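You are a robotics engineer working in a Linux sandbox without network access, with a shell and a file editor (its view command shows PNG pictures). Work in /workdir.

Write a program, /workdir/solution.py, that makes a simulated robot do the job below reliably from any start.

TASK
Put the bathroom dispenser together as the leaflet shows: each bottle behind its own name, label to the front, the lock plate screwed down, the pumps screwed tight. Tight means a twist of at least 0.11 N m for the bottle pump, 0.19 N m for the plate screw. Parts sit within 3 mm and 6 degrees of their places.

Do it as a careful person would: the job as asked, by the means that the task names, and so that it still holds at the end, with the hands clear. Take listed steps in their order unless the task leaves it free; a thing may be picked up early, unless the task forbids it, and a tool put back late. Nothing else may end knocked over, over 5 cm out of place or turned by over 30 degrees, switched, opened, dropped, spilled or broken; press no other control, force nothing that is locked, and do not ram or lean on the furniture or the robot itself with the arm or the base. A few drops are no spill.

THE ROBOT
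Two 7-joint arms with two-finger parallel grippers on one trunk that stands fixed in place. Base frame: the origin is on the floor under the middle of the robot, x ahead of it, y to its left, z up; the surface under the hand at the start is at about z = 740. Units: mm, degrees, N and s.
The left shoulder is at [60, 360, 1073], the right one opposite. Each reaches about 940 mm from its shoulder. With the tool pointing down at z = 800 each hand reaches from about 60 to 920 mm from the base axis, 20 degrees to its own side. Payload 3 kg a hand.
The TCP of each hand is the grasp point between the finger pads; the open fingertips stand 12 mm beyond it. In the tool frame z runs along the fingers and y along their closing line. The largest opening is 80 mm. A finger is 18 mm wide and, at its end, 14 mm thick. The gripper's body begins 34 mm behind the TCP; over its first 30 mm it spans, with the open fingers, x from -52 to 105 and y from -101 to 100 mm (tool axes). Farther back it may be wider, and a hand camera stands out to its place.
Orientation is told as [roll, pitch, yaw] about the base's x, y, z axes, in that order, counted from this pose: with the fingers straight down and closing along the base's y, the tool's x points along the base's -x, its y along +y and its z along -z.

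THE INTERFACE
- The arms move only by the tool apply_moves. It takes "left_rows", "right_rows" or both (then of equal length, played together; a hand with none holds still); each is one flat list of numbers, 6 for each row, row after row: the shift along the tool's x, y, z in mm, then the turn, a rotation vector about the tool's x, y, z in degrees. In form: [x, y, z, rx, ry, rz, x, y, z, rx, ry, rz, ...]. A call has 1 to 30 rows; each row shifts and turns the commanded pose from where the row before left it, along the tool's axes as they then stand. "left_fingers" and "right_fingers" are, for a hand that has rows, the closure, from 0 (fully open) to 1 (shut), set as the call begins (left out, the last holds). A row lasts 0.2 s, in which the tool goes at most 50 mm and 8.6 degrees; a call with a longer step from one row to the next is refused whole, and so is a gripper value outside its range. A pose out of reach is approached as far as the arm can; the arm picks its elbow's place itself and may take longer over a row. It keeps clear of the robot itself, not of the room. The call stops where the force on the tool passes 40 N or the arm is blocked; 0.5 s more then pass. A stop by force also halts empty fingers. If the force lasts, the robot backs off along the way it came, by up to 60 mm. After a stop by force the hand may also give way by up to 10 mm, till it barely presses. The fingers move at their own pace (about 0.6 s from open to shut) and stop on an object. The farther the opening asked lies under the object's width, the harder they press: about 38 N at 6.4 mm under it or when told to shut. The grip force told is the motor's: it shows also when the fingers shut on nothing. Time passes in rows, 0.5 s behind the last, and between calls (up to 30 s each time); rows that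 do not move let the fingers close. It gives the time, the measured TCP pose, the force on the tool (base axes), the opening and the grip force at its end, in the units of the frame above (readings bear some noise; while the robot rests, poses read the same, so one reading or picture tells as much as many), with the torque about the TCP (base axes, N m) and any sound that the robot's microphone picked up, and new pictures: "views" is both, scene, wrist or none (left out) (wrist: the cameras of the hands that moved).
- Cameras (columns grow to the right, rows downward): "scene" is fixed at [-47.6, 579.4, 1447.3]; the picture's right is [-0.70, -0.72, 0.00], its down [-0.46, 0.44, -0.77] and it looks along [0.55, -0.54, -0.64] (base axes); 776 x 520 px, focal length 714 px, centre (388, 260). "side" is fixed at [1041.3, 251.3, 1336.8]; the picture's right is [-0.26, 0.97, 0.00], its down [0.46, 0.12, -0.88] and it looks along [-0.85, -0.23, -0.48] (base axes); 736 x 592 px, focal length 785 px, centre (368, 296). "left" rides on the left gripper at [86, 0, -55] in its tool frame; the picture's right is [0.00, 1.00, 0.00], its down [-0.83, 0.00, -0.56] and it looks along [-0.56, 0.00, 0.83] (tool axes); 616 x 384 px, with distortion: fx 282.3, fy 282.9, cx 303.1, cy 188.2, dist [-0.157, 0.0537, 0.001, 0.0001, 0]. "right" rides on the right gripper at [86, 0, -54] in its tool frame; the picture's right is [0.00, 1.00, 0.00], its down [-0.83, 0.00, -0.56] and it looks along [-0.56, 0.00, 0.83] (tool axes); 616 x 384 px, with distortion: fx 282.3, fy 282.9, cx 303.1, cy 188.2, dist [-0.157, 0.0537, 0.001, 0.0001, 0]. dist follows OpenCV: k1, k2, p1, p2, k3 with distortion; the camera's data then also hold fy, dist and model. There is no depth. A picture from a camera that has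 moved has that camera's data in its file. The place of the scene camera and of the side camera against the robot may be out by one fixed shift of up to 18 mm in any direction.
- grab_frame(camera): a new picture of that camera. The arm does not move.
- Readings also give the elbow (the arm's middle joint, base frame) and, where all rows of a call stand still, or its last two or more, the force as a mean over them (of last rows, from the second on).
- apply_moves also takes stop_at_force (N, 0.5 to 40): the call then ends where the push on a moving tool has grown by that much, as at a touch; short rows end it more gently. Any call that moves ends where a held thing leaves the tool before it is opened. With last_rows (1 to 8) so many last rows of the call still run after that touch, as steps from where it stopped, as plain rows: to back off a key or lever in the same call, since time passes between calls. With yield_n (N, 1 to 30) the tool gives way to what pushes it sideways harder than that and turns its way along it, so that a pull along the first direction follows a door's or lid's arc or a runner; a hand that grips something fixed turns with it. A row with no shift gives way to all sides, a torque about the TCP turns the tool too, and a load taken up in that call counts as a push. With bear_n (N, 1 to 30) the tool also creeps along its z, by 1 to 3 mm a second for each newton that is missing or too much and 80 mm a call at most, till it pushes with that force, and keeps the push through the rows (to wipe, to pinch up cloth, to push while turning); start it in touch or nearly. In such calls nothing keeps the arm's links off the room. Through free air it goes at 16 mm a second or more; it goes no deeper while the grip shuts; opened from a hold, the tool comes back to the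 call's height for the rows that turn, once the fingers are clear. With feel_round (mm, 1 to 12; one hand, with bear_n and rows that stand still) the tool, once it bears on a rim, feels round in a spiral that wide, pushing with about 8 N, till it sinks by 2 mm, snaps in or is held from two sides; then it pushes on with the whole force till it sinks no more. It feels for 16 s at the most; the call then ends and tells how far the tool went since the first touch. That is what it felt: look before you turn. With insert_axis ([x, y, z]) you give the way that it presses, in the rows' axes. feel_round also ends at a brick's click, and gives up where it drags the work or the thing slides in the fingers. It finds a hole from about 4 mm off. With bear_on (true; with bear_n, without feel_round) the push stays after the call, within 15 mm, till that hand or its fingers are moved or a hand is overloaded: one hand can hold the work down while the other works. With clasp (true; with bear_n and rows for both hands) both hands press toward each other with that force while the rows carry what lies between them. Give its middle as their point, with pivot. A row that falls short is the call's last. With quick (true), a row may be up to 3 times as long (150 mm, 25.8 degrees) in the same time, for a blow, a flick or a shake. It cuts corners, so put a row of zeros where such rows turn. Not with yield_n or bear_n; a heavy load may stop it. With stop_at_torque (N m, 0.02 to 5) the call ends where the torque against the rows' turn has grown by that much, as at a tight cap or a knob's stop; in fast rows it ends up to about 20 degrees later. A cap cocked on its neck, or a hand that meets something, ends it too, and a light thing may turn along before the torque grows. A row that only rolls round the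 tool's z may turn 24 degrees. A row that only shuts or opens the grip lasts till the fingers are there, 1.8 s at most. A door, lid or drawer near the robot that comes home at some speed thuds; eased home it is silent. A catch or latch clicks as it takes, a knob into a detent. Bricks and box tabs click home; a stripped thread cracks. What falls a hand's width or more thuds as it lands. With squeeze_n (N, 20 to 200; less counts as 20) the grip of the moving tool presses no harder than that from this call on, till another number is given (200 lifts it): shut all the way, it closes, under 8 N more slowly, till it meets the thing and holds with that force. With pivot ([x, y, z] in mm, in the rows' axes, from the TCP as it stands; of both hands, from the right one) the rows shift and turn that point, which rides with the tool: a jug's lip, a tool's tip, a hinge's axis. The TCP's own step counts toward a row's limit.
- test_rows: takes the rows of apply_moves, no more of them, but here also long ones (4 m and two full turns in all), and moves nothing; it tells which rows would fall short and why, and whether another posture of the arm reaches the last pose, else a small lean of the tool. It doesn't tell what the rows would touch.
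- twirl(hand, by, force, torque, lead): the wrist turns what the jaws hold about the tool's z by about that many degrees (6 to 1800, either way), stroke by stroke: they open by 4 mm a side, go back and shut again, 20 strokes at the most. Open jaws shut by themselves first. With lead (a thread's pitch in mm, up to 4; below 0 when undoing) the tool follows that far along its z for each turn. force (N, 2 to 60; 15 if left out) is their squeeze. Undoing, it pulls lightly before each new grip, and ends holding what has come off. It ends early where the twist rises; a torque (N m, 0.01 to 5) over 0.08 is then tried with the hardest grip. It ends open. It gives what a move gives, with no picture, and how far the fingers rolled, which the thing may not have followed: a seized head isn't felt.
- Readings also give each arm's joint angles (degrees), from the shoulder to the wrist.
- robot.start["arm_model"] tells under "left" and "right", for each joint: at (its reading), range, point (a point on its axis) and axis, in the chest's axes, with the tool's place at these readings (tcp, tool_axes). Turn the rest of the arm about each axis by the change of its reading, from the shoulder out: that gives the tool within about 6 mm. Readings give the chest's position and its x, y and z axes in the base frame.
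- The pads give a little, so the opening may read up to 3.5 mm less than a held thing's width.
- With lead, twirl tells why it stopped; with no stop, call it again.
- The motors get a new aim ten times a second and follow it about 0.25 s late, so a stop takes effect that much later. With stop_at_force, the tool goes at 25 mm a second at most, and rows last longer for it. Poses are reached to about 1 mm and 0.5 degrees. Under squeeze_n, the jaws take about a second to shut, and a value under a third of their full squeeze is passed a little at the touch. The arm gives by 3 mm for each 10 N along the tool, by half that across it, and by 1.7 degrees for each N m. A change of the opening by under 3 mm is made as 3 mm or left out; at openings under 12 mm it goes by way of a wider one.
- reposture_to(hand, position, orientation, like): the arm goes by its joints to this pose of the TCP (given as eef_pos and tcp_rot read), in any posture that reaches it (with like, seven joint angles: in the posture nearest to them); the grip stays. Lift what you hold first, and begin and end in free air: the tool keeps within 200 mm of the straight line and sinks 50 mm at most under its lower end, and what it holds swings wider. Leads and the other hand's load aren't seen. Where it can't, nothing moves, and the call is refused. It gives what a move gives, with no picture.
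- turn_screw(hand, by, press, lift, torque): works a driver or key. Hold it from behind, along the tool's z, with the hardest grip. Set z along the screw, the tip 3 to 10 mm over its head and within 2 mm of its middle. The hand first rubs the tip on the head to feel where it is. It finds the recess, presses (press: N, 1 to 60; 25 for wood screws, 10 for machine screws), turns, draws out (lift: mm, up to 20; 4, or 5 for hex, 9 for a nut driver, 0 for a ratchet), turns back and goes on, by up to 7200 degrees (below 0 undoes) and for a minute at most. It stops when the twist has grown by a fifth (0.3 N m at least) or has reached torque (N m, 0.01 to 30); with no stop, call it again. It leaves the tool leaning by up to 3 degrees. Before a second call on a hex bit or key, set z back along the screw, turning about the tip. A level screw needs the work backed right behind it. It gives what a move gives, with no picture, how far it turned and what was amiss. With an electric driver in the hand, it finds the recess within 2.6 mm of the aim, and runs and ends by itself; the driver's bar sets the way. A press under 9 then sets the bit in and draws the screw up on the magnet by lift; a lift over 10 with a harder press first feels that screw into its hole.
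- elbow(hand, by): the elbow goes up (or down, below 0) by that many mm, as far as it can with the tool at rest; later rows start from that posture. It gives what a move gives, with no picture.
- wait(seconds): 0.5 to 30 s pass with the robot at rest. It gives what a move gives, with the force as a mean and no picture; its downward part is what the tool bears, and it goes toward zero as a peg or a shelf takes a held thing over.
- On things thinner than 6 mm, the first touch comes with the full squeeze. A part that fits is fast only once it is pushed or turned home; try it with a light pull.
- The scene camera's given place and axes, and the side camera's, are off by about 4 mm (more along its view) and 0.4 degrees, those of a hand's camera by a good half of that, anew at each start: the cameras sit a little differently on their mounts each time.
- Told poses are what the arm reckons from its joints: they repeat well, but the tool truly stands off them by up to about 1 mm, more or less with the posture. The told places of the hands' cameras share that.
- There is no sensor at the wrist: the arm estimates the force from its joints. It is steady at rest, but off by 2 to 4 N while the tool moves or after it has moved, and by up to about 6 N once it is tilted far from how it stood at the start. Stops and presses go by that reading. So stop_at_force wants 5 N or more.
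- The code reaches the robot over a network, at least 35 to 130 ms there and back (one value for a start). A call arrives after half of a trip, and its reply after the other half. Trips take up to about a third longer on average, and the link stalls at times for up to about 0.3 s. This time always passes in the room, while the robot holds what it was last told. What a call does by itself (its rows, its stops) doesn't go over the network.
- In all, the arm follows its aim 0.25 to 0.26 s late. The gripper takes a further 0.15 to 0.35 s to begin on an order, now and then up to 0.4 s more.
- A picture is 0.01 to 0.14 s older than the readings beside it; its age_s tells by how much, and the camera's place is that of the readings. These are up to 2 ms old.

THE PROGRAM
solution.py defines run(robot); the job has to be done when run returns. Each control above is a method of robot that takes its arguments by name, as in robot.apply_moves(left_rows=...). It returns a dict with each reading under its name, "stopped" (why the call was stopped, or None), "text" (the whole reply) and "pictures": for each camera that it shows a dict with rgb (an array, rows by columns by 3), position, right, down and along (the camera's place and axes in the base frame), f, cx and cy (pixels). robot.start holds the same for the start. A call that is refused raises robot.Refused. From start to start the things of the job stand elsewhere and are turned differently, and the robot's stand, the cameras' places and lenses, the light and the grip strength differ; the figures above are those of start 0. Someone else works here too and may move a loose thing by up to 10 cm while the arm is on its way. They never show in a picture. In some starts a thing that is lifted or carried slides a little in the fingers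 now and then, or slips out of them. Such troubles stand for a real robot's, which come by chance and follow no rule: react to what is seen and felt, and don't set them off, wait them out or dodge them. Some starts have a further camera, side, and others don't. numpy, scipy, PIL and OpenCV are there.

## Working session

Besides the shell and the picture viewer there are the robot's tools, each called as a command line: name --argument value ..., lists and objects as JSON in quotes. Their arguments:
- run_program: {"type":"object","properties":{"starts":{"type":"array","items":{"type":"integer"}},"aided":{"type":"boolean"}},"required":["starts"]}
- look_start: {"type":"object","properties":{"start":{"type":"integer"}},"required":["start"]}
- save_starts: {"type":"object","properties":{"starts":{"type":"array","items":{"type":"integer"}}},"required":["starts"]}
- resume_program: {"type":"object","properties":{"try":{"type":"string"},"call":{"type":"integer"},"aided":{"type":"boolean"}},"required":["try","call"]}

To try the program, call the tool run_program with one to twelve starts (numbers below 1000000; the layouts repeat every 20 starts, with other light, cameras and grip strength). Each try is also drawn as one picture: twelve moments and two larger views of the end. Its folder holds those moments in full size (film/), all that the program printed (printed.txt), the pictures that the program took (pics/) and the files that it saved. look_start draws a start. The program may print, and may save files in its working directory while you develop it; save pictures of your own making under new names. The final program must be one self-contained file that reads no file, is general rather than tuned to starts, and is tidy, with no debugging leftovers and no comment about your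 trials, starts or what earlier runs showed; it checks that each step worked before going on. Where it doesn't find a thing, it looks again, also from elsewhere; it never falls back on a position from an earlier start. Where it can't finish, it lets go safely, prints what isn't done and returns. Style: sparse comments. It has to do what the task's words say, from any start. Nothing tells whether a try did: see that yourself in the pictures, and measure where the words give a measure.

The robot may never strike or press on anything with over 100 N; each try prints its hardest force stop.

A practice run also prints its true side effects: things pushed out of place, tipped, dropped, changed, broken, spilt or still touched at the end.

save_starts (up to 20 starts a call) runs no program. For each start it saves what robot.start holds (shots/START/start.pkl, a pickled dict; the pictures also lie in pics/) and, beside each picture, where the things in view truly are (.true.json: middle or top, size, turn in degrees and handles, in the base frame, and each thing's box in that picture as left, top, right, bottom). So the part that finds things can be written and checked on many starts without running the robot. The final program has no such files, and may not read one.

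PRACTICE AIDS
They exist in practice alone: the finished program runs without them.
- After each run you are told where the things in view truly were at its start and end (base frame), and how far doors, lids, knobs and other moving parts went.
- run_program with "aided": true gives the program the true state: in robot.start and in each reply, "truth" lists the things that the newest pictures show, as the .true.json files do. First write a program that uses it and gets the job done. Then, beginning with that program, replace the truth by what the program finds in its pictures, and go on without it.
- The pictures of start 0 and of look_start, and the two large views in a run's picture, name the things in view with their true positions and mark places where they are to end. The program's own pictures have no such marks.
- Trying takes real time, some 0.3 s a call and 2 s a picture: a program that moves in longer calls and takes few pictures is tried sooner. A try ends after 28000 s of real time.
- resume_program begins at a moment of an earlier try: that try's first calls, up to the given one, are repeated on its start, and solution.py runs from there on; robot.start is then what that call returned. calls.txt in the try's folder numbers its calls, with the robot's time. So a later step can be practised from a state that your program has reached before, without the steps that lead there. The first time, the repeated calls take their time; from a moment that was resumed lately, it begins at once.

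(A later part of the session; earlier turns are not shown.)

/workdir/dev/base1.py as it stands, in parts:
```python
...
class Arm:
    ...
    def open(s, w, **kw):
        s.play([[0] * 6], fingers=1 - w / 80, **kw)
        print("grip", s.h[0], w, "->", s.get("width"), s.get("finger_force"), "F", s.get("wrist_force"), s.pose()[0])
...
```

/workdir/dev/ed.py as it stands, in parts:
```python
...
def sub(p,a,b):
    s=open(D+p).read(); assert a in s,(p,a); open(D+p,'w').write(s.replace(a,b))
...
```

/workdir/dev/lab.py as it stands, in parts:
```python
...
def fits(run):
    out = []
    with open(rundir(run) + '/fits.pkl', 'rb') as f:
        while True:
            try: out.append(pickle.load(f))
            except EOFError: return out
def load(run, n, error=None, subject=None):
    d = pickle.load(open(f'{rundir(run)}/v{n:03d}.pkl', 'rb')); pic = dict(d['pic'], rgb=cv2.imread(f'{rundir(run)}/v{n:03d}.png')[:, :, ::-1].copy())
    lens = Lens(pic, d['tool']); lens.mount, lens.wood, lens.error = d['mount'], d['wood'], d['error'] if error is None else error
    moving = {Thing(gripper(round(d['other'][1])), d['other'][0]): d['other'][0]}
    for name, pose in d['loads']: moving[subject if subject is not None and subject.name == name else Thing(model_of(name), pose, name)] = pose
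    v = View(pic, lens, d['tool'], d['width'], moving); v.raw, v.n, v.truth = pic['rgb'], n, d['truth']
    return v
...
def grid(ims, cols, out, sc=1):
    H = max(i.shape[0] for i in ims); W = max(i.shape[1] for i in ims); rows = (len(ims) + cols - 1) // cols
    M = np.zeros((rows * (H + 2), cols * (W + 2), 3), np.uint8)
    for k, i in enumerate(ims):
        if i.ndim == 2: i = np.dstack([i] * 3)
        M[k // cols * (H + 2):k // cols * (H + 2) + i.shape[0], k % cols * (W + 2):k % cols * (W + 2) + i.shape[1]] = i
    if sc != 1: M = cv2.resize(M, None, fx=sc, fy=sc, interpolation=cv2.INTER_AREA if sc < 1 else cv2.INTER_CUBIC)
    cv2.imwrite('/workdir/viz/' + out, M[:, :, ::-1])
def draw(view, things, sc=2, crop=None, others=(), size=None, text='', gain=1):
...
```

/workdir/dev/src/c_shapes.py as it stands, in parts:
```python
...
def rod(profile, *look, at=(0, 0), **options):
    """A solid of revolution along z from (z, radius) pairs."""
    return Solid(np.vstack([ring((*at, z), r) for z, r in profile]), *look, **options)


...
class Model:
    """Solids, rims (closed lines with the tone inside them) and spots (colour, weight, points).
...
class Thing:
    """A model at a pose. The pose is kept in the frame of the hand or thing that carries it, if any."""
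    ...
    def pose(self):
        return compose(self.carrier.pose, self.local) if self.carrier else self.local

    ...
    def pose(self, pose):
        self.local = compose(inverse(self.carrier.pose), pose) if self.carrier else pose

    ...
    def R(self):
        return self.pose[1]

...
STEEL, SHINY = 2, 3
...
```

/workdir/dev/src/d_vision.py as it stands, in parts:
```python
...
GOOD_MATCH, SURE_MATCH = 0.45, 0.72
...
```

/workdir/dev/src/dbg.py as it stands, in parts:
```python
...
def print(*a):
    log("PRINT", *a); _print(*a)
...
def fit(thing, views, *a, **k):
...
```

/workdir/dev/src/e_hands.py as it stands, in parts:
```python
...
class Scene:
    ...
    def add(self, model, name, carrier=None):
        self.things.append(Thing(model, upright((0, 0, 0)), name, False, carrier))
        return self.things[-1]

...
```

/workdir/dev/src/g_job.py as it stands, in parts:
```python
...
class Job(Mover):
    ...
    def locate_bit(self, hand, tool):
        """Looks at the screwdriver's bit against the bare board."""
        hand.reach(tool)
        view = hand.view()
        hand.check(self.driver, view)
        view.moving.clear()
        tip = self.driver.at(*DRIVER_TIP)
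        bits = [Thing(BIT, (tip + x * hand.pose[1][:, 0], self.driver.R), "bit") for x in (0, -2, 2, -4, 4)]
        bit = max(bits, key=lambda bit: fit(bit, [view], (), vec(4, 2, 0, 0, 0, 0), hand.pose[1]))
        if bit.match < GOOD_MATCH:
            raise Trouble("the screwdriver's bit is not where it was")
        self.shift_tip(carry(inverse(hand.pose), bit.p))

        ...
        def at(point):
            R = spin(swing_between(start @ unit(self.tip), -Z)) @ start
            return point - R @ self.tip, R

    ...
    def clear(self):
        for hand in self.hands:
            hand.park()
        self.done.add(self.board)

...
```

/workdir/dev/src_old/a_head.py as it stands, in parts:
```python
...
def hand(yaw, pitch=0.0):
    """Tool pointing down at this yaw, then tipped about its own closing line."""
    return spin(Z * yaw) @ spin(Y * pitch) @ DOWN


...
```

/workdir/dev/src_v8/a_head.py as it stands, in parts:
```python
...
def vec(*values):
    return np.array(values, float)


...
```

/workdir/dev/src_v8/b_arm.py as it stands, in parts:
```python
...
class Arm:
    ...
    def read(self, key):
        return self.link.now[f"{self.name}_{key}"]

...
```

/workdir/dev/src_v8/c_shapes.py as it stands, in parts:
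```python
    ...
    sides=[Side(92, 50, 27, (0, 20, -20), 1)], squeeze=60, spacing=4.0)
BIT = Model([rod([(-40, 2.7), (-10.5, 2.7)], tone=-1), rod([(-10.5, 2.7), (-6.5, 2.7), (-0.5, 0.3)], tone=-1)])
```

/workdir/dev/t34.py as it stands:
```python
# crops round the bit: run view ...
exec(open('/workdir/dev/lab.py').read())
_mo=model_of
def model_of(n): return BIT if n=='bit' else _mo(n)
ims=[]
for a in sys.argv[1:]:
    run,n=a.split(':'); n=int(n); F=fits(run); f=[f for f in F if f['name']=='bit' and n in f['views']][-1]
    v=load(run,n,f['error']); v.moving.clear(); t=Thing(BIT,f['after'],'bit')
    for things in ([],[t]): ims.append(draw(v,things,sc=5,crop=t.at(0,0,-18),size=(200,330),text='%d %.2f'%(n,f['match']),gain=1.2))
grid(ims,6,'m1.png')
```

```bash
cd /workdir; grep -n "fit bit" runs/046_start37/log.txt | head -8; grep -n "fit bit" runs/046_start60/log.txt | head -6; cat dev/lab.py
```

```text
438: 939   fit bit        m0.26 v91 [559.1  -1.1 790.9] yaw 70.2 tilt 176.9 d [ 0.1 -0.4 -0. ] 0.0  
439: 939   fit bit        m0.27 v91 [559.   -1.1 790.9] yaw 70.2 tilt 176.9 d [ 1.8 -1.1 -0. ] 0.0  
440: 939   fit bit        m0.26 v91 [559.2  -1.1 790.9] yaw 70.2 tilt 176.9 d [-1.8  0.2 -0. ] 0.0  
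441: 939   fit bit        m0.26 v91 [559.   -1.1 790.9] yaw 70.2 tilt 176.9 d [ 3.7 -1.8 -0. ] 0.0  
442: 939   fit bit        m0.26 v91 [559.2  -1.1 790.9] yaw 70.2 tilt 176.9 d [-3.6  0.9 -0. ] 0.0  
456: 963   fit bit        m0.18 v94 [547.7   1.8 789.5] yaw 70.0 tilt 179.7 d [-0.5 -0.2  0. ] 0.0  
457: 963   fit bit        m0.18 v94 [547.7   1.9 789.5] yaw 70.0 tilt 179.7 d [ 1.4 -0.9 -0.1] 0.0  
458: 963   fit bit        m0.18 v94 [547.8   1.8 789.5] yaw 70.0 tilt 179.7 d [-2.3  0.5  0.2] 0.0  
384: 806   fit bit        m0.35 v75 [398.2  49.5 792.2] yaw 80.4 tilt 179.4 d [-0.5 -0.2  0. ] 0.0  
385: 806   fit bit        m0.35 v75 [398.1  49.5 792.2] yaw 80.4 tilt 179.4 d [ 1.4 -0.5 -0. ] 0.0  
386: 806   fit bit        m0.35 v75 [398.2  49.5 792.2] yaw 80.4 tilt 179.4 d [-2.4  0.1  0. ] 0.0  
387: 806   fit bit        m0.36 v75 [398.1  49.5 792.2] yaw 80.4 tilt 179.4 d [ 3.3 -0.9 -0. ] 0.0  
388: 806   fit bit        m0.35 v75 [398.3  49.5 792.2] yaw 80.4 tilt 179.4 d [-4.4  0.4  0. ] 0.0  
402: 828   fit bit        m0.35 v78 [397.1  49.8 789.7] yaw 81.0 tilt 179.4 d [-0.7 -0.1  0. ] 0.0  
# offline bench: loads the sources and the views and fits that a dev run saved
import os; os.environ['OMP_NUM_THREADS']='1'; os.environ['OPENBLAS_NUM_THREADS']='1'
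import glob, pickle, sys, time
import numpy as np
np.set_printoptions(suppress=True, precision=2, linewidth=220)
SRC = sorted(glob.glob('/workdir/dev/src/[a-z]_*.py'))
exec(compile(''.join(open(f).read() for f in SRC), 'src', 'exec'), globals())
def model_of(name):
    if name.endswith(' bottle'): return BOTTLES[name[:-7]]
    return {'board': BOARD, 'stands': FIXTURES, 'leaflet': LEAFLET, 'holder': HOLDER, 'lock plate': PLATE, 'screwdriver': DRIVER, 'screw': SCREW, 'pump': PUMP, 'post': POST_TOP, 'neck': MOUTH, 'screw hole': HOLE}[name]
def rundir(r): return sorted(glob.glob(f'/workdir/runs/{r}*'))[-1] if '_' in str(r) else sorted(glob.glob(f'/workdir/runs/*_start{r}'))[-1]
def fits(run):
    out = []
    with open(rundir(run) + '/fits.pkl', 'rb') as f:
        while True:
            try: out.append(pickle.load(f))
            except EOFError: return out
def load(run, n, error=None, subject=None):
    d = pickle.load(open(f'{rundir(run)}/v{n:03d}.pkl', 'rb')); pic = dict(d['pic'], rgb=cv2.imread(f'{rundir(run)}/v{n:03d}.png')[:, :, ::-1].copy())
    lens = Lens(pic, d['tool']); lens.mount, lens.wood, lens.error = d['mount'], d['wood'], d['error'] if error is None else error
    moving = {Thing(gripper(round(d['other'][1])), d['other'][0]): d['other'][0]}
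    for name, pose in d['loads']: moving[subject if subject is not None and subject.name == name else Thing(model_of(name), pose, name)] = pose
    v = View(pic, lens, d['tool'], d['width'], moving); v.raw, v.n, v.truth = pic['rgb'], n, d['truth']
    return v
def replay(run, f, when='after'):
    t = Thing(model_of(f['name']), f[when], f['name'])
    return t, [load(run, n, f['error'], t if f['held'] else None) for n in f['views']], [Thing(model_of(n), p, n) for n, p in f['others']]
def grid(ims, cols, out, sc=1):
    H = max(i.shape[0] for i in ims); W = max(i.shape[1] for i in ims); rows = (len(ims) + cols - 1) // cols
    M = np.zeros((rows * (H + 2), cols * (W + 2), 3), np.uint8)
    for k, i in enumerate(ims):
        if i.ndim == 2: i = np.dstack([i] * 3)
        M[k // cols * (H + 2):k // cols * (H + 2) + i.shape[0], k % cols * (W + 2):k % cols * (W + 2) + i.shape[1]] = i
    if sc != 1: M = cv2.resize(M, None, fx=sc, fy=sc, interpolation=cv2.INTER_AREA if sc < 1 else cv2.INTER_CUBIC)
    cv2.imwrite('/workdir/viz/' + out, M[:, :, ::-1])
def draw(view, things, sc=2, crop=None, others=(), size=None, text='', gain=1):
    im = cv2.resize(np.uint8(np.clip(view.raw * float(gain), 0, 255)), None, fx=sc, fy=sc, interpolation=cv2.INTER_CUBIC)
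    for t in things:
        P, n, tone = outline(t, view, [o for o in (*things, *others) if o is not t])
        for u, k in zip(view.project(carry(t.pose, P)), tone):
            cv2.circle(im, tuple(np.int32(((u + .5) * sc - .5) * 16)), 14, {0: (255, 0, 255), 1: (255, 0, 0), -1: (0, 255, 255), 2: (0, 255, 0), 3: (255, 0, 0)}[int(k)], -1, cv2.LINE_AA, 4)
    if crop is not None:
        u = np.int32(view.project(vec(*crop)) * sc); w, h = size or (300, 300)
        im = np.pad(im, ((2000, 2000), (2000, 2000), (0, 0)))[2000 + u[1] - h // 2:2000 + u[1] + h // 2, 2000 + u[0] - w // 2:2000 + u[0] + w // 2]
    im = np.ascontiguousarray(im[::-1, ::-1])
    if text: cv2.putText(im, text, (3, 14), cv2.FONT_HERSHEY_SIMPLEX, 0.45, (255, 255, 255), 1, cv2.LINE_AA)
    return im
def classes(view):
    col = dict(wood=(150, 100, 40), table=(150, 220, 200), green=(0, 200, 0), orange=(255, 100, 0), yellow=(255, 255, 0), dark=(0, 0, 200), light=(255, 255, 255))
    return np.uint8(np.clip(sum(view.maps[k][..., None] * vec(*c) for k, c in col.items()), 0, 255) * (0.5 + 0.5 * view.open_area([])[..., None]))[::-1, ::-1]
def resid(thing, view, others=(), reach=2):
    p, o, t = outline(thing, view, others); px = view.project(carry(thing.pose, p)); off, s = nearest_edges(view, px, o, t, reach)
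    return p, off * np.linalg.norm(carry(thing.pose, p) - view.eye[0], axis=1) / 282, s
```

```bash
cd /workdir; cat dev/src/d_vision.py; grep -n "BIT\b\|STEEL\|^BIT" dev/src/c_shapes.py dev/src/a_head.py
```

```text
# ---------------------------------------------------------------- vision

# log(green / red) and log(blue / green), counted from the board's wood
HUES = {"wood": (0, 0), "shadow": (-0.08, -0.15), "plain": (0.21, 0.37), "table": (0.41, 0.28),
        "green": (0.66, 0.15), "orange": (-0.17, -0.42), "yellow": (0.15, -0.24)}
PAD_THICKNESS = 9.4
GOOD_MATCH, SURE_MATCH = 0.45, 0.72
PRINTED = 0.09
NEAR, WIDE = (6, 4, 3, 2, 2), (12, 9, 6, 4, 3, 2, 2)


def ramp(value, low, high):
    return np.clip((value - low) / (high - low), 0, 1)


def sample(image, pixels):
    shape = pixels.shape[:-1]
    flat = np.float32(pixels).reshape(-1, 2)
    pad = np.vstack([flat, np.zeros((256 - len(flat) % 256, 2), np.float32)]).reshape(-1, 256, 2)
    values = cv2.remap(image, pad, None, cv2.INTER_LINEAR, borderMode=cv2.BORDER_REPLICATE)
    return values.reshape(-1, *image.shape[2:])[:len(flat)].reshape(shape + image.shape[2:])


def camera_pose(picture):
    axes = np.column_stack([picture[k] for k in ("right", "down", "along")])
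    return vec(*picture["position"]), Rotation.from_matrix(axes).as_matrix()


class Lens:
    """One hand's camera, with what is learned about it: the error of its mount, and how it sees the wood."""

    def __init__(self, picture, tool):
        self.mount = compose(inverse(tool), camera_pose(picture))
        self.focal, self.centre = vec(picture["f"], picture.get("fy", picture["f"])), vec(picture["cx"], picture["cy"])
        self.distortion = picture.get("dist", [0] * 5)
        self.size = vec(*picture["rgb"].shape[1::-1])
        self.error = np.zeros(6)
        self.wood = None

    def project(self, local):
        depth = np.maximum(local[..., 2], 0.4 * np.linalg.norm(local, axis=-1))
        x, y = local[..., 0] / depth, local[..., 1] / depth
        k1, k2, p1, p2, k3 = self.distortion
        r2 = x * x + y * y
        gain = 1 + r2 * (k1 + r2 * (k2 + r2 * k3))
        x, y = x * gain + 2 * p1 * x * y + p2 * (r2 + 2 * x * x), y * gain + p1 * (r2 + 2 * y * y) + 2 * p2 * x * y
        return np.stack([x, y], -1) * self.focal + self.centre


class Sight:
    """What a hand's camera takes in with the tool at a pose. `moving` maps things in the way to their poses."""

    def __init__(self, lens, tool, opening, moving):
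        self.lens, self.opening = lens, opening
        self.hand = Thing(gripper(round(opening), False), tool)
        self.moving = {thing: Thing(thing.model, pose) for thing, pose in moving.items()}

    @property
    def eye(self):
        return compose(compose(self.hand.pose, self.lens.mount), (self.lens.error[:3], spin(self.lens.error[3:])))

    def project(self, points):
        origin, axes = self.eye
        return self.lens.project((points - origin) @ axes)

    def framed(self, pixels, margin=3):
        return np.all((pixels > margin) & (pixels < self.lens.size - margin), axis=-1)

    def blinds(self, others, subject=None):
        moving = [copy for thing, copy in self.moving.items() if thing is not subject]
        return [self.hand, *moving, *(thing for thing in others if thing is not subject)]

    def sees(self, points, others=(), subject=None, grow=1.0):
        seen, origin = self.framed(self.project(points)), self.eye[0]
        for thing in self.blinds(others, subject):
            if seen.any():
                seen[seen] = ~thing.hides(origin, points[seen], grow)
        return seen


class View(Sight):
    """A picture, with a map for each colour."""

    def __init__(self, picture, lens, tool, opening, moving):
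        super().__init__(lens, (tool[0], camera_pose(picture)[1] @ lens.mount[1].T), opening, moving)
        smooth = cv2.GaussianBlur(np.float32(picture["rgb"]), (0, 0), 0.8) + 3
        red, green, blue = smooth.transpose(2, 0, 1)
        warm = (green > 0.6 * red) & (green < 0.88 * red) & (blue > 0.45 * green) & (blue < 0.78 * green) & (red > 50)
        if lens.wood is None or warm.mean() > 0.2:
            lens.wood = np.median(smooth[warm], axis=0) if warm.any() else vec(150, 115, 74)
        self.rgb = np.float32(smooth / lens.wood[1])
        logs = np.log(smooth / lens.wood)
        self.shade = np.float32(logs[..., 1])
        a, b = logs[..., 1] - logs[..., 0], logs[..., 2] - logs[..., 1]
        cost = np.stack([2 * (a - u) ** 2 + (b - v) ** 2 for u, v in HUES.values()]) / 0.04
        odds = np.exp(cost.min(0) - cost)
        black, hues = ramp(-self.shade, 1.1, 1.5), dict(zip(HUES, odds / odds.sum(0)))
        maps = {name: share * (1 - black) for name, share in hues.items()}
        maps["steel"] = ramp(a + b, 0.06, 0.36) * (1 - hues["green"])
        maps["wood"] += maps.pop("shadow")
        maps["dark"] = np.maximum(maps["plain"] * ramp(-self.shade, 0.0, 0.5), black)
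        maps["light"] = maps["plain"] * ramp(self.shade, -0.3, 0.15)
        maps["grey"] = maps["plain"] + black
        self.maps = {name: np.float32(share) for name, share in maps.items()}

    def open_area(self, others, colour, level):
        """Where the picture can show a colour at a height: not behind known things, nor in front of like ones."""
        area = np.ones(self.shade.shape, np.uint8)
        for thing in self.blinds(others):
            for solid in thing.model.solids:
                corners = carry(thing.pose, solid.corners)
                if not alike(solid.colour, colour):
                    if corners[:, 2].max() < level:
                        continue
                    corners[:, 2] = np.maximum(corners[:, 2], level)
                pixels = self.project(np.vstack([corners, (corners + corners[::-1]) / 2]))
                if solid is not PALM and self.framed(pixels, -150).any():
                    cv2.fillConvexPoly(area, cv2.convexHull(np.int32(pixels)), 0)
        return np.float32(cv2.erode(area, np.ones((3, 3), np.uint8)))


def alike(colour, other):
    pair = {colour, other}
    return colour is None or colour == other != "wood" or pair <= {"light", "grey", "dark", "steel"} and pair != {"light", "dark"}


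def share_of(colour, points, views, others=(), subject=None):
    """The colour's share at those of the points that the views show."""
    shares = [sample(view.maps[colour], view.project(points))[view.sees(points, others, subject)] for view in views]
    return np.concatenate(shares)


def lettering(view, points):
    """How much dark print a grid of points shows."""
    patch = sample(view.shade, view.project(points))
    return float(np.percentile(cv2.morphologyEx(patch, cv2.MORPH_BLACKHAT, np.ones((9, 9))), 92))


def search(model, stances, views, centre, half, others, fineness=50):
    """Slides the model's spots over the level plane through `centre`. Returns three (score, pose) for each stance."""
    colours, weights, points = zip(*[(colour, weight / len(points), point)
                                     for colour, weight, points in model.spots for point in points])
    radius = np.linalg.norm(points, axis=1).max()
    cell = float(np.clip(radius / fineness, 1.5, 5))
    pad = int(radius / cell) + 2
    nx, ny = (2 * int(h / cell) + 1 for h in half)
    grid = lattice(np.arange(nx + 2 * pad) - nx // 2 - pad, np.arange(ny + 2 * pad) - ny // 2 - pad, 0) * cell
    grid = grid.reshape(nx + 2 * pad, -1, 3) + centre

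    @lru_cache(None)
    def layer(colour, z):
        total, count = 0.03, 0.1
        for view in views:
            pixels = view.project(grid + Z * z)
            seen = sample(view.open_area(others, colour, centre[2] + z), pixels) * view.framed(pixels)
            total, count = total + seen * sample(view.maps[colour], pixels), count + seen
        return np.float32(total / count)

    found = []
    for tilt, height, yaws in stances:
        tilted = np.array(points) @ tilt.T
        layers = [np.float32(weight) * layer(colour, 3 * round((height + z) / 3)) for colour, weight, z in zip(colours, weights, tilted[:, 2])]
        scores = np.zeros((len(yaws), nx, ny), np.float32)
        for score, yaw in zip(scores, yaws):
            for values, (i, j) in zip(layers, np.int32(np.rint(pad + tilted @ spin(Z * yaw)[:2].T / cell)).tolist()):
                score += values[i:i + nx, j:j + ny]
        top = scores.max(0)
        found.append([])
        for _ in range(3):
            i, j = np.unravel_index(top.argmax(), top.shape)
            found[-1].append((top[i, j], (grid[i + pad, j + pad] + Z * height, spin(Z * yaws[scores[:, i, j].argmax()]) @ tilt)))
            cv2.circle(top, (int(j), int(i)), 4, -9, -1)
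    return found


def outline(thing, view, others=()):
    """Visible points of a thing's edges in its own frame, their outward directions in the picture, their tones."""
    pose = thing.pose
    to_camera = compose(inverse(view.eye), pose)
    eye = inverse(to_camera)[0]
    loops = [(rim, tone, None) for rim, tone in (*thing.model.rims, *thing.model.details * (norm(eye) < 150))]
    for solid in thing.model.solids:
        local = carry(to_camera, solid.corners)
        if solid.outlined and local[:, 2].min() > 5:
            hull = cv2.convexHull(np.float32(1000 * local[:, :2] / local[:, 2:]), returnPoints=False)[:, 0]
            against_room = thing.crosswise and solid.tone != STEEL
            loops.append((solid.corners[hull], 0 if against_room else solid.tone, solid))
    found = [(np.zeros((0, 3)), np.zeros((0, 2)), np.zeros(0))]
    for loop, tone, owner in loops:
        loop = np.vstack([loop, loop[:1]])
        pixels = view.lens.project(carry(to_camera, loop))
        run = np.concatenate([[0], np.cumsum(np.linalg.norm(np.diff(pixels, axis=0), axis=1))])
        n = int(np.clip(run[-1] / 3, 16, 150))
        marks = (np.arange(n) + 0.5) / n * run[-1]
        points, before, after = (np.column_stack([np.interp((marks + d) % run[-1], run, loop[:, k]) for k in range(3)])
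                                 for d in (0, -1, 1))
        along = unit(view.lens.project(carry(to_camera, after)) - view.lens.project(carry(to_camera, before)) + 1e-9)
        turning = np.sign(np.sum(pixels[:-1, 0] * pixels[1:, 1] - pixels[1:, 0] * pixels[:-1, 1]))
        keep = np.ones(n, bool)
        for solid in thing.model.solids:
            if solid is not owner:
                same = owner is not None and solid.colour == owner.colour
                keep &= ~solid.crossed(eye, points, far=9 if same else 1, grow=0.6 if same else -0.3)
        found.append((points[keep], turning * along[keep, ::-1] * (1, -1), np.full(keep.sum(), tone)))
    points, outward, tones = (np.concatenate(column) for column in zip(*found))
    seen = view.sees(carry(pose, points), others, thing)
    return points[seen], outward[seen], tones[seen]


def seams(view):
    """The outline of the lines where the black pads meet the fingers."""
    y = view.opening / 2 + PAD_THICKNESS
    points = np.vstack([lattice(np.linspace(-7, 6, 16), (-y, y), -5), lattice(9, (-y, y), np.linspace(-3, 8, 16))])
    ahead = points + np.repeat([X, -Z], 32, axis=0)
    along = unit(view.project(carry(view.hand.pose, ahead)) - view.project(carry(view.hand.pose, points)))
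    across = along[:, ::-1] * (1, -1)
    return points, across * np.sign(across[:, :1] * points[:, 1:2]), -np.ones(len(points))


def nearest_edges(view, pixels, outward, tones, reach):
    """For each outline point: how far off the likeliest edge lies, and how strong it is."""
    steps = np.arange(-reach - 1, reach + 1.01, 0.5)
    profiles = [sample(image, pixels[:, None] + steps[:, None] * outward[:, None]) for image in (view.rgb, view.maps["steel"])]
    drop, steel = (profile[:, :-2] - profile[:, 2:] for profile in profiles)
    contrast = np.linalg.norm(drop, axis=-1)
    kinds = {1: 1.3 * drop[..., 2], -1: -0.8 * (drop[..., 0] + drop[..., 1]), STEEL: steel + contrast / 4,
             SHINY: np.maximum(1.3 * drop[..., 2], 0.4 * steel + contrast / 4)}
    strength = np.select([tones[:, None] == tone for tone in kinds], list(kinds.values()), contrast)
    left, middle, right = strength[:, :-2], strength[:, 1:-1], strength[:, 2:]
    peaks = np.where((middle >= left) & (middle >= right), np.maximum(middle, 0), 0)
    k = (np.sqrt(peaks) * np.exp(-0.5 * (steps[2:-2] / reach) ** 2)).argmax(1)
    rows = np.arange(len(k))
    left, middle, right = left[rows, k], middle[rows, k], right[rows, k]
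    between = np.clip((right - left) / (2 * (2 * middle - left - right) + 1e-6), -0.5, 0.5)
    return steps[2:-2][k] + 0.5 * between, peaks[rows, k]


def fit(thing, views, others=(), play=FLAT, frame=LEVEL, reaches=NEAR, lens=None):
    """Moves a thing till its edges lie on those in the views. Returns how well they match, from 0 to 1.

    `play` is how far it may shift and turn along the frame's axes. With `lens`, that one's mount is corrected too.
    """
    p, R = thing.pose
    spread = np.concatenate([play, [2, 2, 4, 0.3, 0.3, 0.3] if lens else []])
    free = np.flatnonzero(spread)
    x = np.concatenate([np.zeros(6), lens.error if lens else []])

    def misses(x):
        thing.pose = p + frame @ x[:3], spin(frame @ x[3:6]) @ R
        if lens:
            lens.error = x[6:].copy()
        return np.concatenate([((view.project(carry(owner.pose, points)) - edges) * outward).sum(1)
                               for owner, view, points, outward, edges in pairs])

    for reach in reaches:
        seen = [(thing, view, *outline(thing, view, others)) for view in views]
        count = sum(len(entry[2]) for entry in seen)
        if lens:
            seen += [(view.hand, view, *seams(view)) for view in views]
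        pairs, weights = [], []
        for owner, view, points, outward, tones in seen:
            world = carry(owner.pose, points)
            near = 170 / np.linalg.norm(world - view.eye[0], axis=1, keepdims=True)
            pixels, zoom = view.project(world), np.clip(near, 1, 3 if owner is thing else 1)
            offset, strength = nearest_edges(view, pixels, outward * zoom, tones, reach)
            pairs.append((owner, view, points, outward / zoom, pixels + offset[:, None] * outward * zoom))
            weights.append(ramp(strength, 0.02, 0.10))
        weights, miss = np.concatenate(weights), misses(x)
        J = np.column_stack([(misses(x + 0.01 * np.eye(len(x))[k]) - miss) / 0.01 for k in free])
        step, stiffness = np.zeros(len(free)), spread[free] ** -2.0
        for _ in range(6):
            w = weights / (1 + ((miss + J @ step) / (0.3 * reach)) ** 2)
            step = -np.linalg.solve(J.T * w @ J + np.diag(stiffness), J.T * w @ miss + stiffness * x[free])
        x[free] += step
        good = weights * (np.abs(misses(x)) < 1.2)
    colours = [share for colour, weight, points in thing.model.spots if weight > 0 and (colour != "wood" or thing.model is BOARD)
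               for share in share_of(colour, carry(thing.pose, points), views, others, thing)]
    thing.match = good[:count].sum() / max(count, 10) * ramp((sum(colours) + 0.3) / (len(colours) + 1), 0.08, 0.3)
    return thing.match


class Patch:
    """A part of a picture at two pixels to the mm, as a map of what stands out from its ground."""

    def __init__(self, view, centre, half, others):
        self.view, self.scale = view, 2 * norm(centre - view.eye[0]) / view.lens.focal[0]
        self.corner = view.project(centre) - half / self.scale
        rows, columns = np.indices((2 * half + 1,) * 2)
        pixels = self.corner + np.stack([columns, rows], -1) / self.scale
        logs = np.log(sample(view.rgb, pixels))
        paler, finer = self.relief(logs[..., 2] - logs[..., 0], 51), self.relief(logs[..., 1], 21)
        found = np.minimum(1, ramp(paler, 0.02, 0.25) + ramp(np.abs(finer), 0.03, 0.4))
        found *= sample(view.open_area(others, "wood", centre[2]), pixels) * view.framed(pixels)
        grain = 0.1 * ((rows + columns) % 2)  # keeps faint marks from correlating well
        self.map = np.float32(found + grain)

    @staticmethod
    def relief(image, size):
        coded = np.uint8(np.clip(128 + 100 * (image - np.median(image)), 0, 255))
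        return (np.float32(coded) - cv2.medianBlur(coded, size)) / 100

    def project(self, points):
        return (self.view.project(points) - self.corner) * self.scale

    def likeness(self, thing, places, half=28):
        """How well the thing's shape fits with its middle at each place."""
        shape = np.zeros((2 * half + 1,) * 2, np.uint8)
        for solid in thing.model.solids:
            corners = self.project(carry(thing.pose, solid.corners)) - self.project(thing.middle) + half
            cv2.fillConvexPoly(shape, cv2.convexHull(np.int32(16 * corners)), 255, cv2.LINE_8, 4)
        scores = cv2.matchTemplate(self.map, cv2.GaussianBlur(np.float32(shape), (0, 0), 1), cv2.TM_CCOEFF_NORMED)
        return sample(scores, self.project(places) - half)


def fit_area(thing, views, others):
    """Like `fit`, for a thing that is too small and shiny to go by its edges."""
    patches = [Patch(view, thing.middle, 56, others) for view in views if view.sees(thing.marks, others, thing).mean() > 0.6]
    places, best = thing.middle + lattice(*[np.arange(-9, 9.1, 0.5)] * 2, 0), (0, thing.pose)
    for turn in range(-180, 180, 5 if thing.lies else 360) if patches else ():
        R = spin(Z * turn * thing.lies) @ thing.R
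        ghost = Thing(thing.model, (thing.middle - R @ thing.model.middle, R))
        scores = np.mean([patch.likeness(ghost, places) for patch in patches], axis=0)
        scores -= 0.08 * (thing.found and thing.lies and abs(turn) > 45)
        if scores.max() > best[0]:
            best = scores.max(), (places[scores.argmax()] - R @ thing.model.middle, R)
    thing.match, thing.pose = ramp(best[0], 0.45, 0.95), best[1]
    return thing.match


def centre_of(model, guess, view, name, least=GOOD_MATCH):
    """Where a round top or hole is, whose height is known."""
    top = Thing(model, upright(guess), name)
    if fit(top, [view], (), vec(4, 4, 0, 0, 0, 0)) < least:
        raise Trouble(f"the {name} does not show where it should")
    return top.p
dev/src/c_shapes.py:221:STEEL, SHINY = 2, 3
dev/src/c_shapes.py:329:     rod([(-SCREW_LENGTH, 1.6), (1 - SCREW_LENGTH, 2.3), (-SCREW_HEAD, 2.3)], "steel", STEEL)],
dev/src/c_shapes.py:330:    rims=[(ring((0, 0, 0), 4.3), STEEL)], details=HOLE.rims * 2,
dev/src/c_shapes.py:352:BIT = Model([rod([(-40, 2.7), (-10.5, 2.7)], tone=STEEL), rod([(-10.5, 2.7), (-6.5, 2.7), (-0.5, 0.3)], tone=STEEL)])
```

```bash
cd /workdir; python3 dev/t34.py 046_start37:91 046_start37:94 046_start60:75 046_start60:78
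```

```text
(no output)
```

View /workdir/viz/m1.png

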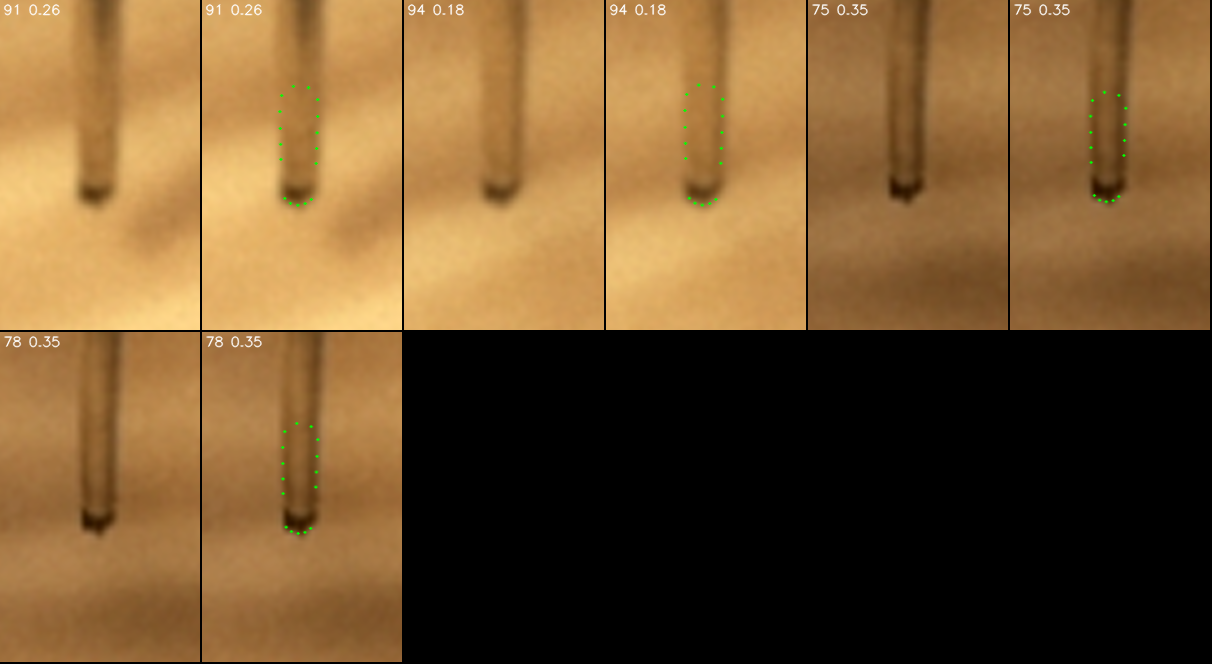

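```bash
cd /workdir; cat > dev/t40.py <<'E'
exec(open('/workdir/dev/lab.py').read())
ims=[]
for tone in (-1,0):
  B=Model([rod([(-40, 2.7), (-10.5, 2.7)], tone=tone), rod([(-10.5, 2.7), (-6.5, 2.7), (-0.5, 0.3)], tone=tone)])
  for run in ('046_start37','046_start60'):
    F=[f for f in fits(run) if f['name']=='bit']; seen=set()
    for f in F:
        n=f['views'][0]
        if n in seen: continue
        seen.add(n)
        v=load(run,n,f['error']); v.moving.clear(); R=v.hand.pose[1]
        out=[]
        for x in (0,-2,2,-4,4):
            t=Thing(B,(f['before'][0]+x*R[:,0],f['before'][1]),'bit'); m=fit(t,[v],(),vec(4,2,0,0,0,0),R); out.append((m,t))
        m,t=max(out,key=lambda o:o[0])
        print(tone,run,n,' '.join('%.2f/%.1f'%(m,(t.p-f['before'][0])@R[:,0]) for m,t in out))
        if tone==-1 and len(seen)<4: ims.append(draw(v,[t],sc=6,crop=t.at(0,0,-10),size=(200,230),text='%d %.2f'%(n,m),gain=1.2))
grid(ims,6,'m1.png')
E
python3 dev/t40.py
```

```text
-1 046_start37 91 0.77/0.2 0.77/0.1 0.77/0.1 0.77/0.1 0.77/0.3
-1 046_start37 94 0.70/-0.4 0.70/-0.4 0.70/-0.4 0.70/-0.5 0.70/-0.3
-1 046_start37 97 0.65/-0.8 0.65/-0.8 0.65/-0.7 0.64/-0.9 0.68/-0.7
-1 046_start37 110 0.67/-0.2 0.66/-0.2 0.66/-0.2 0.66/-0.3 0.67/-0.2
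-1 046_start37 113 0.58/-0.1 0.58/-0.1 0.58/-0.0 0.58/-0.2 0.58/0.0
-1 046_start37 116 0.59/-0.2 0.59/-0.3 0.59/-0.3 0.59/-0.4 0.59/-0.2
-1 046_start37 129 0.47/-0.3 0.47/-0.3 0.47/-0.2 0.47/-0.3 0.47/-0.2
-1 046_start37 146 0.47/0.1 0.47/0.0 0.47/0.2 0.47/-0.0 0.47/0.2
-1 046_start60 75 0.91/-0.5 0.91/-0.6 0.91/-0.5 0.88/-0.6 0.88/-0.5
-1 046_start60 78 0.88/-0.7 0.88/-0.8 0.88/-0.7 0.88/-0.8 0.88/-0.7
-1 046_start60 81 0.90/-0.8 0.90/-0.8 0.88/-0.7 0.90/-0.9 0.88/-0.8
-1 046_start60 101 0.88/-0.7 0.88/-0.8 0.88/-0.6 0.82/-1.0 0.88/-0.6
-1 046_start60 104 0.88/-0.2 0.88/-0.3 0.88/-0.2 0.88/-0.3 0.88/-0.1
-1 046_start60 117 0.70/-0.6 0.70/-0.7 0.70/-0.6 0.72/-0.7 0.70/-0.5
-1 046_start60 120 0.90/-0.4 0.90/-0.5 0.90/-0.3 0.90/-0.5 0.90/-0.3
0 046_start37 91 0.78/0.2 0.77/0.1 0.77/0.2 0.77/0.0 0.78/0.1
0 046_start37 94 0.71/-0.4 0.72/-0.4 0.72/-0.4 0.72/-0.4 0.72/-0.3
0 046_start37 97 0.75/-0.8 0.68/-0.8 0.75/-0.7 0.68/-0.9 0.75/-0.8
0 046_start37 110 0.68/-0.2 0.67/-0.3 0.67/-0.2 0.67/-0.3 0.68/-0.2
0 046_start37 113 0.59/-0.0 0.59/-0.1 0.59/-0.0 0.59/-0.1 0.59/0.0
0 046_start37 116 0.60/-0.2 0.60/-0.3 0.60/-0.2 0.61/-0.4 0.60/-0.2
0 046_start37 129 0.48/-0.3 0.48/-0.3 0.48/-0.3 0.48/-0.3 0.48/-0.2
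0 046_start37 146 0.49/0.1 0.49/0.1 0.49/0.1 0.49/0.1 0.49/0.2
0 046_start60 75 0.92/-0.6 0.91/-0.6 0.92/-0.5 0.92/-0.6 0.91/-0.5
0 046_start60 78 0.88/-0.7 0.88/-0.7 0.88/-0.7 0.88/-0.8 0.88/-0.7
0 046_start60 81 0.88/-0.8 0.91/-0.8 0.88/-0.7 0.91/-0.9 0.88/-0.7
0 046_start60 101 0.88/-0.8 0.88/-0.9 0.90/-0.5 0.82/-1.0 0.88/-0.6
0 046_start60 104 0.88/-0.2 0.88/-0.2 0.88/-0.1 0.88/-0.3 0.88/-0.0
0 046_start60 117 0.74/-0.7 0.73/-0.7 0.74/-0.6 0.64/-4.1 0.74/-0.6
0 046_start60 120 0.90/-0.4 0.90/-0.4 0.90/-0.3 0.90/-0.5 0.90/-0.3
```

View /workdir/viz/m1.png

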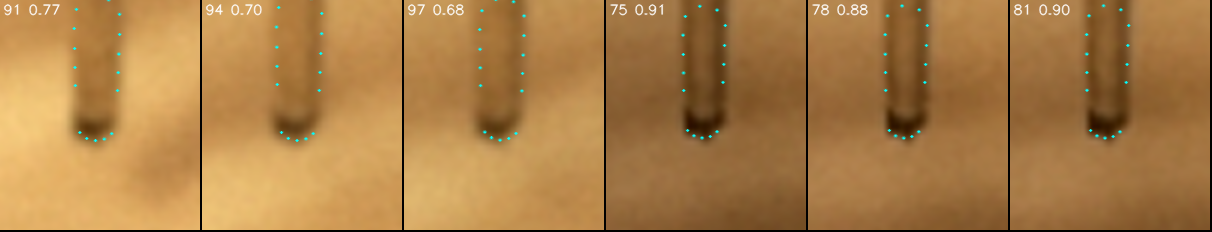

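```bash
cd /workdir; python3 - <<'E'
exec(open('/workdir/dev/ed.py').read())
sub('c_shapes.py','BIT = Model([rod([(-40, 2.7), (-10.5, 2.7)], tone=STEEL), rod([(-10.5, 2.7), (-6.5, 2.7), (-0.5, 0.3)], tone=STEEL)])','BIT = Model([rod([(-40, 2.7), (-10.5, 2.7)], tone=-1), rod([(-10.5, 2.7), (-6.5, 2.7), (-0.5, 0.3)], tone=-1)])')
sub('g_job.py','if bit.match < GOOD_MATCH:','if bit.match < 0.35:')
E
cat dev/src/b_arm.py; grep -n "=====\|Could not" runs/046_start44/log.txt | head -30
```

```text
# ---------------------------------------------------------------- motion

WRIST_BACK = 207.0


class Chain:
    """Kinematics of one arm, for many poses at once."""
    STRETCHED = 30.0

    def __init__(self, model, chest):
        self.at = np.radians(model["at"])
        self.low, self.high = np.radians(model["range"]).T
        self.point = np.array(model["point"]) + chest
        self.axis = unit(np.array(model["axis"]))
        self.tcp = np.array(model["tcp"]) + chest
        self.tool = Rotation.from_matrix(np.array(model["tool_axes"]).T).as_matrix()

    def forward(self, q):
        R, t = np.tile(np.eye(3), (len(q), 1, 1)), np.zeros((len(q), 3))
        points, axes = [], []
        for j in range(7):
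            points.append(R @ self.point[j] + t)
            axes.append(R @ self.axis[j])
            R = R @ Rotation.from_rotvec((q[:, j] - self.at[j])[:, None] * self.axis[j]).as_matrix()
            t = points[-1] - R @ self.point[j]
        return R @ self.tcp + t, R @ self.tool, np.stack(points, 1), np.stack(axes, 1)

    def solve(self, p, R, seed, steps=30):
        """Joint angles near the seed, their least distance from a limit (-1 if none), the elbows."""
        q = np.radians(seed)
        for _ in range(steps):
            tip, tool, points, axes = self.forward(q)
            error = np.hstack([(p - tip) / 300, Rotation.from_matrix(R @ tool.transpose(0, 2, 1)).as_rotvec()])
            J = np.concatenate([np.cross(axes, tip[:, None] - points) / 300, axes], 2)
            step = (J @ np.linalg.solve(J.transpose(0, 2, 1) @ J + 1e-3 * np.eye(6), error[..., None]))[..., 0]
            step *= np.minimum(1, 0.5 / (np.abs(step).max(1, keepdims=True) + 1e-9))
            q = np.clip(q + step, self.low, self.high)
        room = np.degrees(np.minimum(q - self.low, self.high - q).min(1))
        room = np.minimum(room, np.degrees(q[:, 3]) - self.STRETCHED)
        return np.degrees(q), np.where(np.linalg.norm(error, axis=1) < 0.004, room, -1), points[:, 3]


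class Arm:
    WRIST_MID = -45.0

    def __init__(self, link, name):
        self.link, self.name = link, name
        self.side = 1 if name == "left" else -1
        self.chain = Chain(link.now["arm_model"][name], vec(*link.now["chest position"]))
        self.shoulder = self.chain.point[0]
        self.aim = self.pose
        self.aim_known = True

    def read(self, key):
        return self.link.now[f"{self.name}_{key}"]

    @property
    def pose(self):
        R = Rotation.from_euler("xyz", self.read("tcp_rot"), degrees=True).as_matrix() @ DOWN
        return vec(*self.read("eef_pos")), R

    @property
    def width(self):
        return self.read("width")

    def bearing(self, p, R):
        return heading(p - WRIST_BACK * R[:, 2] - self.shoulder)

    def wrist_angle(self, p, R, near=WRIST_MID):
        """Rough angle of the last joint at this pose, with the elbow up."""
        return near + wrap(self.side * (swing_twist(R)[1] - self.bearing(p, R)) - near)

    def yaw_for(self, p, wrist):
        return heading(p - self.shoulder) + self.side * wrist

    def seed(self, p, R):
        return [-self.side * self.bearing(p, R), 5, 0, 115, 0, 60, self.wrist_angle(p, R)]

    def room(self, poses):
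        """How far the joints stay from their limits at each pose; -1 if out of reach."""
        p, R = (np.array(v) for v in zip(*poses))
        return self.chain.solve(p, R, np.array([self.seed(*pose) for pose in poses]))[1]

    def path(self, start, goal, wrist, step, turn):
        """Poses along a straight line, turning the way that the wrist has room for."""
        (p0, R0), (p1, R1) = start, goal
        (s0, t0), (s1, t1) = swing_twist(R0), swing_twist(R1)
        twist = wrap(t1 - t0)
        if abs(twist) > 25:
            change = self.wrist_angle(p1, R1) - self.wrist_angle(p0, R0, wrist)
            change = self.side * change + wrap(self.bearing(p1, R1) - self.bearing(p0, R0))
            twist = change + wrap(twist - change)
        n = max(1, int(np.ceil(max(norm(p1 - p0) / step, norm([twist, *(s1 - s0)]) / turn))))
        while True:
            poses = [(p0 + f * (p1 - p0), spin(s0 + f * (s1 - s0)) @ pointing(t0 + f * twist)) for f in np.arange(n + 1) / n]
            if max(norm(rotvec_of(a[1].T @ b[1])) for a, b in zip(poses, poses[1:])) <= turn + 0.01:
                return poses, wrist + self.side * twist
            n += 1

    def rows(self, goals, step=45.0, turn=8.4):
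        rows, pose, wrist = [], self.aim, self.read("joint angles")[6]
        for goal in goals:
            poses, wrist = self.path(pose, goal, wrist, step, turn)
            if rows:
                rows.append(STILL)
            rows += [[*(a[1].T @ (b[0] - a[0])), *rotvec_of(a[1].T @ b[1])] for a, b in zip(poses, poses[1:])]
            pose = goal
        return rows

    def play(self, rows, opening=None, **options):
        """Runs rows and keeps track of the commanded pose. Returns why they were stopped, or None."""
        if opening is not None:
            options[f"{self.name}_fingers"] = float(np.clip(1 - opening / 80, 0, 1))
        pivot = vec(*options.get("pivot", (0, 0, 0)))
        if "pivot" in options:
            options["pivot"] = pivot.tolist()
        for i in range(0, len(rows), 30):
            batch = rows[i:i + 30]
            reply = self.link.call("apply_moves", **{f"{self.name}_rows": [float(v) for r in batch for v in r]}, **options)
            p, R = self.aim
            for row in batch:
                turned = R @ spin(row[3:])
                p, R = p + R @ (vec(*row[:3]) + pivot) - turned @ pivot, turned
            self.aim = p, R
            short = "out of reach" in reply["text"]
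            if reply["stopped"] or short or "bear_n" in options:
                self.aim, self.aim_known = self.pose, False
            if reply["stopped"] or short:
                return reply["stopped"] or "out of reach"
        return None

    def go(self, *goals, step=45.0, turn=8.4, rest=0, **options):
        """Moves through free air."""
        why = self.play(self.rows(goals, step, turn) + [STILL] * rest, **options)
        if why:
            raise Trouble(f"the {self.name} arm was stopped: {why}")
        (p, R), (true_p, true_R) = self.aim, self.pose
        share = 0.3 if self.aim_known else 1.0
        self.aim = p + share * (true_p - p), R @ spin(share * rotvec_of(R.T @ true_R))
        self.aim_known = True

    def shift(self, by, **options):
        self.go((self.aim[0] + by, self.aim[1]), **options)

    def settle(self, pose, local=(0, 0, 0), tolerance=0.45):
        """Repeats the move to a pose till this point of the tool is where it should be."""
        for _ in range(4):
            self.go(pose, step=10.0)
            error = carry(pose, local) - carry(self.pose, local)
            if norm(error[:2]) < tolerance and abs(error[2]) < 2 * tolerance:
                break

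    def sink(self, pose, force=10.0, step=5.0):
        """Moves gently to a pose. Returns whether it touched something on the way."""
        return bool(self.play(self.rows([pose], step, 2.0), stop_at_force=force))

    def grip(self, opening, squeeze=None):
        self.play([STILL], opening, **({"squeeze_n": squeeze} if squeeze else {}))
        return self.width

    def roll(self, angle, step=23.0, **options):
        n = int(np.ceil(abs(angle) / step))
        return self.play([[0, 0, 0, 0, 0, angle / n]] * n, **options)

    def press(self, force, rows=3):
        """Bears on what is under the tool. Returns the height at which it rests."""
        self.play([STILL] * rows, bear_n=force)
        return self.pose[0][2]

    def twirl(self, angle, pitch):
        self.link.call("twirl", hand=self.name, by=angle, force=20, lead=pitch)
        self.aim, self.aim_known = self.pose, False

    def unwind(self, p, R):
        """Goes to a pose in free air with the elbow up."""
        q, room, _ = self.chain.solve(p[None], R[None], np.array([self.seed(p, R)]))
        angles = Rotation.from_matrix(R @ DOWN).as_euler("xyz", degrees=True)
        self.link.call("reposture_to", hand=self.name, position=p.tolist(), orientation=angles.tolist(), like=q[0].tolist())
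        self.aim, self.aim_known = self.pose, False


class Link:
    """The robot's controls, and the latest readings."""

    def __init__(self, robot):
        self.robot, self.now = robot, robot.start

    def call(self, control, **arguments):
        try:
            self.now = getattr(self.robot, control)(**arguments)
        except self.robot.Refused as refusal:
            raise Trouble(f"{control} was refused: {refusal}")
        return self.now
1: ===== find the parts call None
67:  95 ===== seat the lotion bottle call 37
110: 152 ===== seat the shampoo bottle call 73
150: 207 ===== take the lock plate call 107
165: 225 ===== seat the shower gel bottle call 120
202: 273 ===== lay the lock plate call 146
234: 305 ===== put in the right screw call 169
254: 336 PRINT Could not put in the right screw: the right arm was stopped: stopped in row 11 (right hand): the held thing left the tool; the commanded pose is now the measured one.
258: 351 ===== put in the right screw call 199
276: 387 PRINT Could not put in the right screw: the right arm was stopped: out of reach.
281: 402 PRINT Could not take stock: the left arm was stopped: out of reach.
288: 411 PRINT Could not take stock: the left arm was stopped: out of reach.
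295: 421 PRINT Could not take stock: the left arm was stopped: out of reach.
302: 431 PRINT Could not take stock: the left arm was stopped: out of reach.
309: 441 PRINT Could not take stock: the left arm was stopped: out of reach.
316: 451 PRINT Could not take stock: the left arm was stopped: out of reach.
323: 460 PRINT Could not take stock: the left arm was stopped: out of reach.
330: 471 PRINT Could not take stock: the left arm was stopped: out of reach.
```

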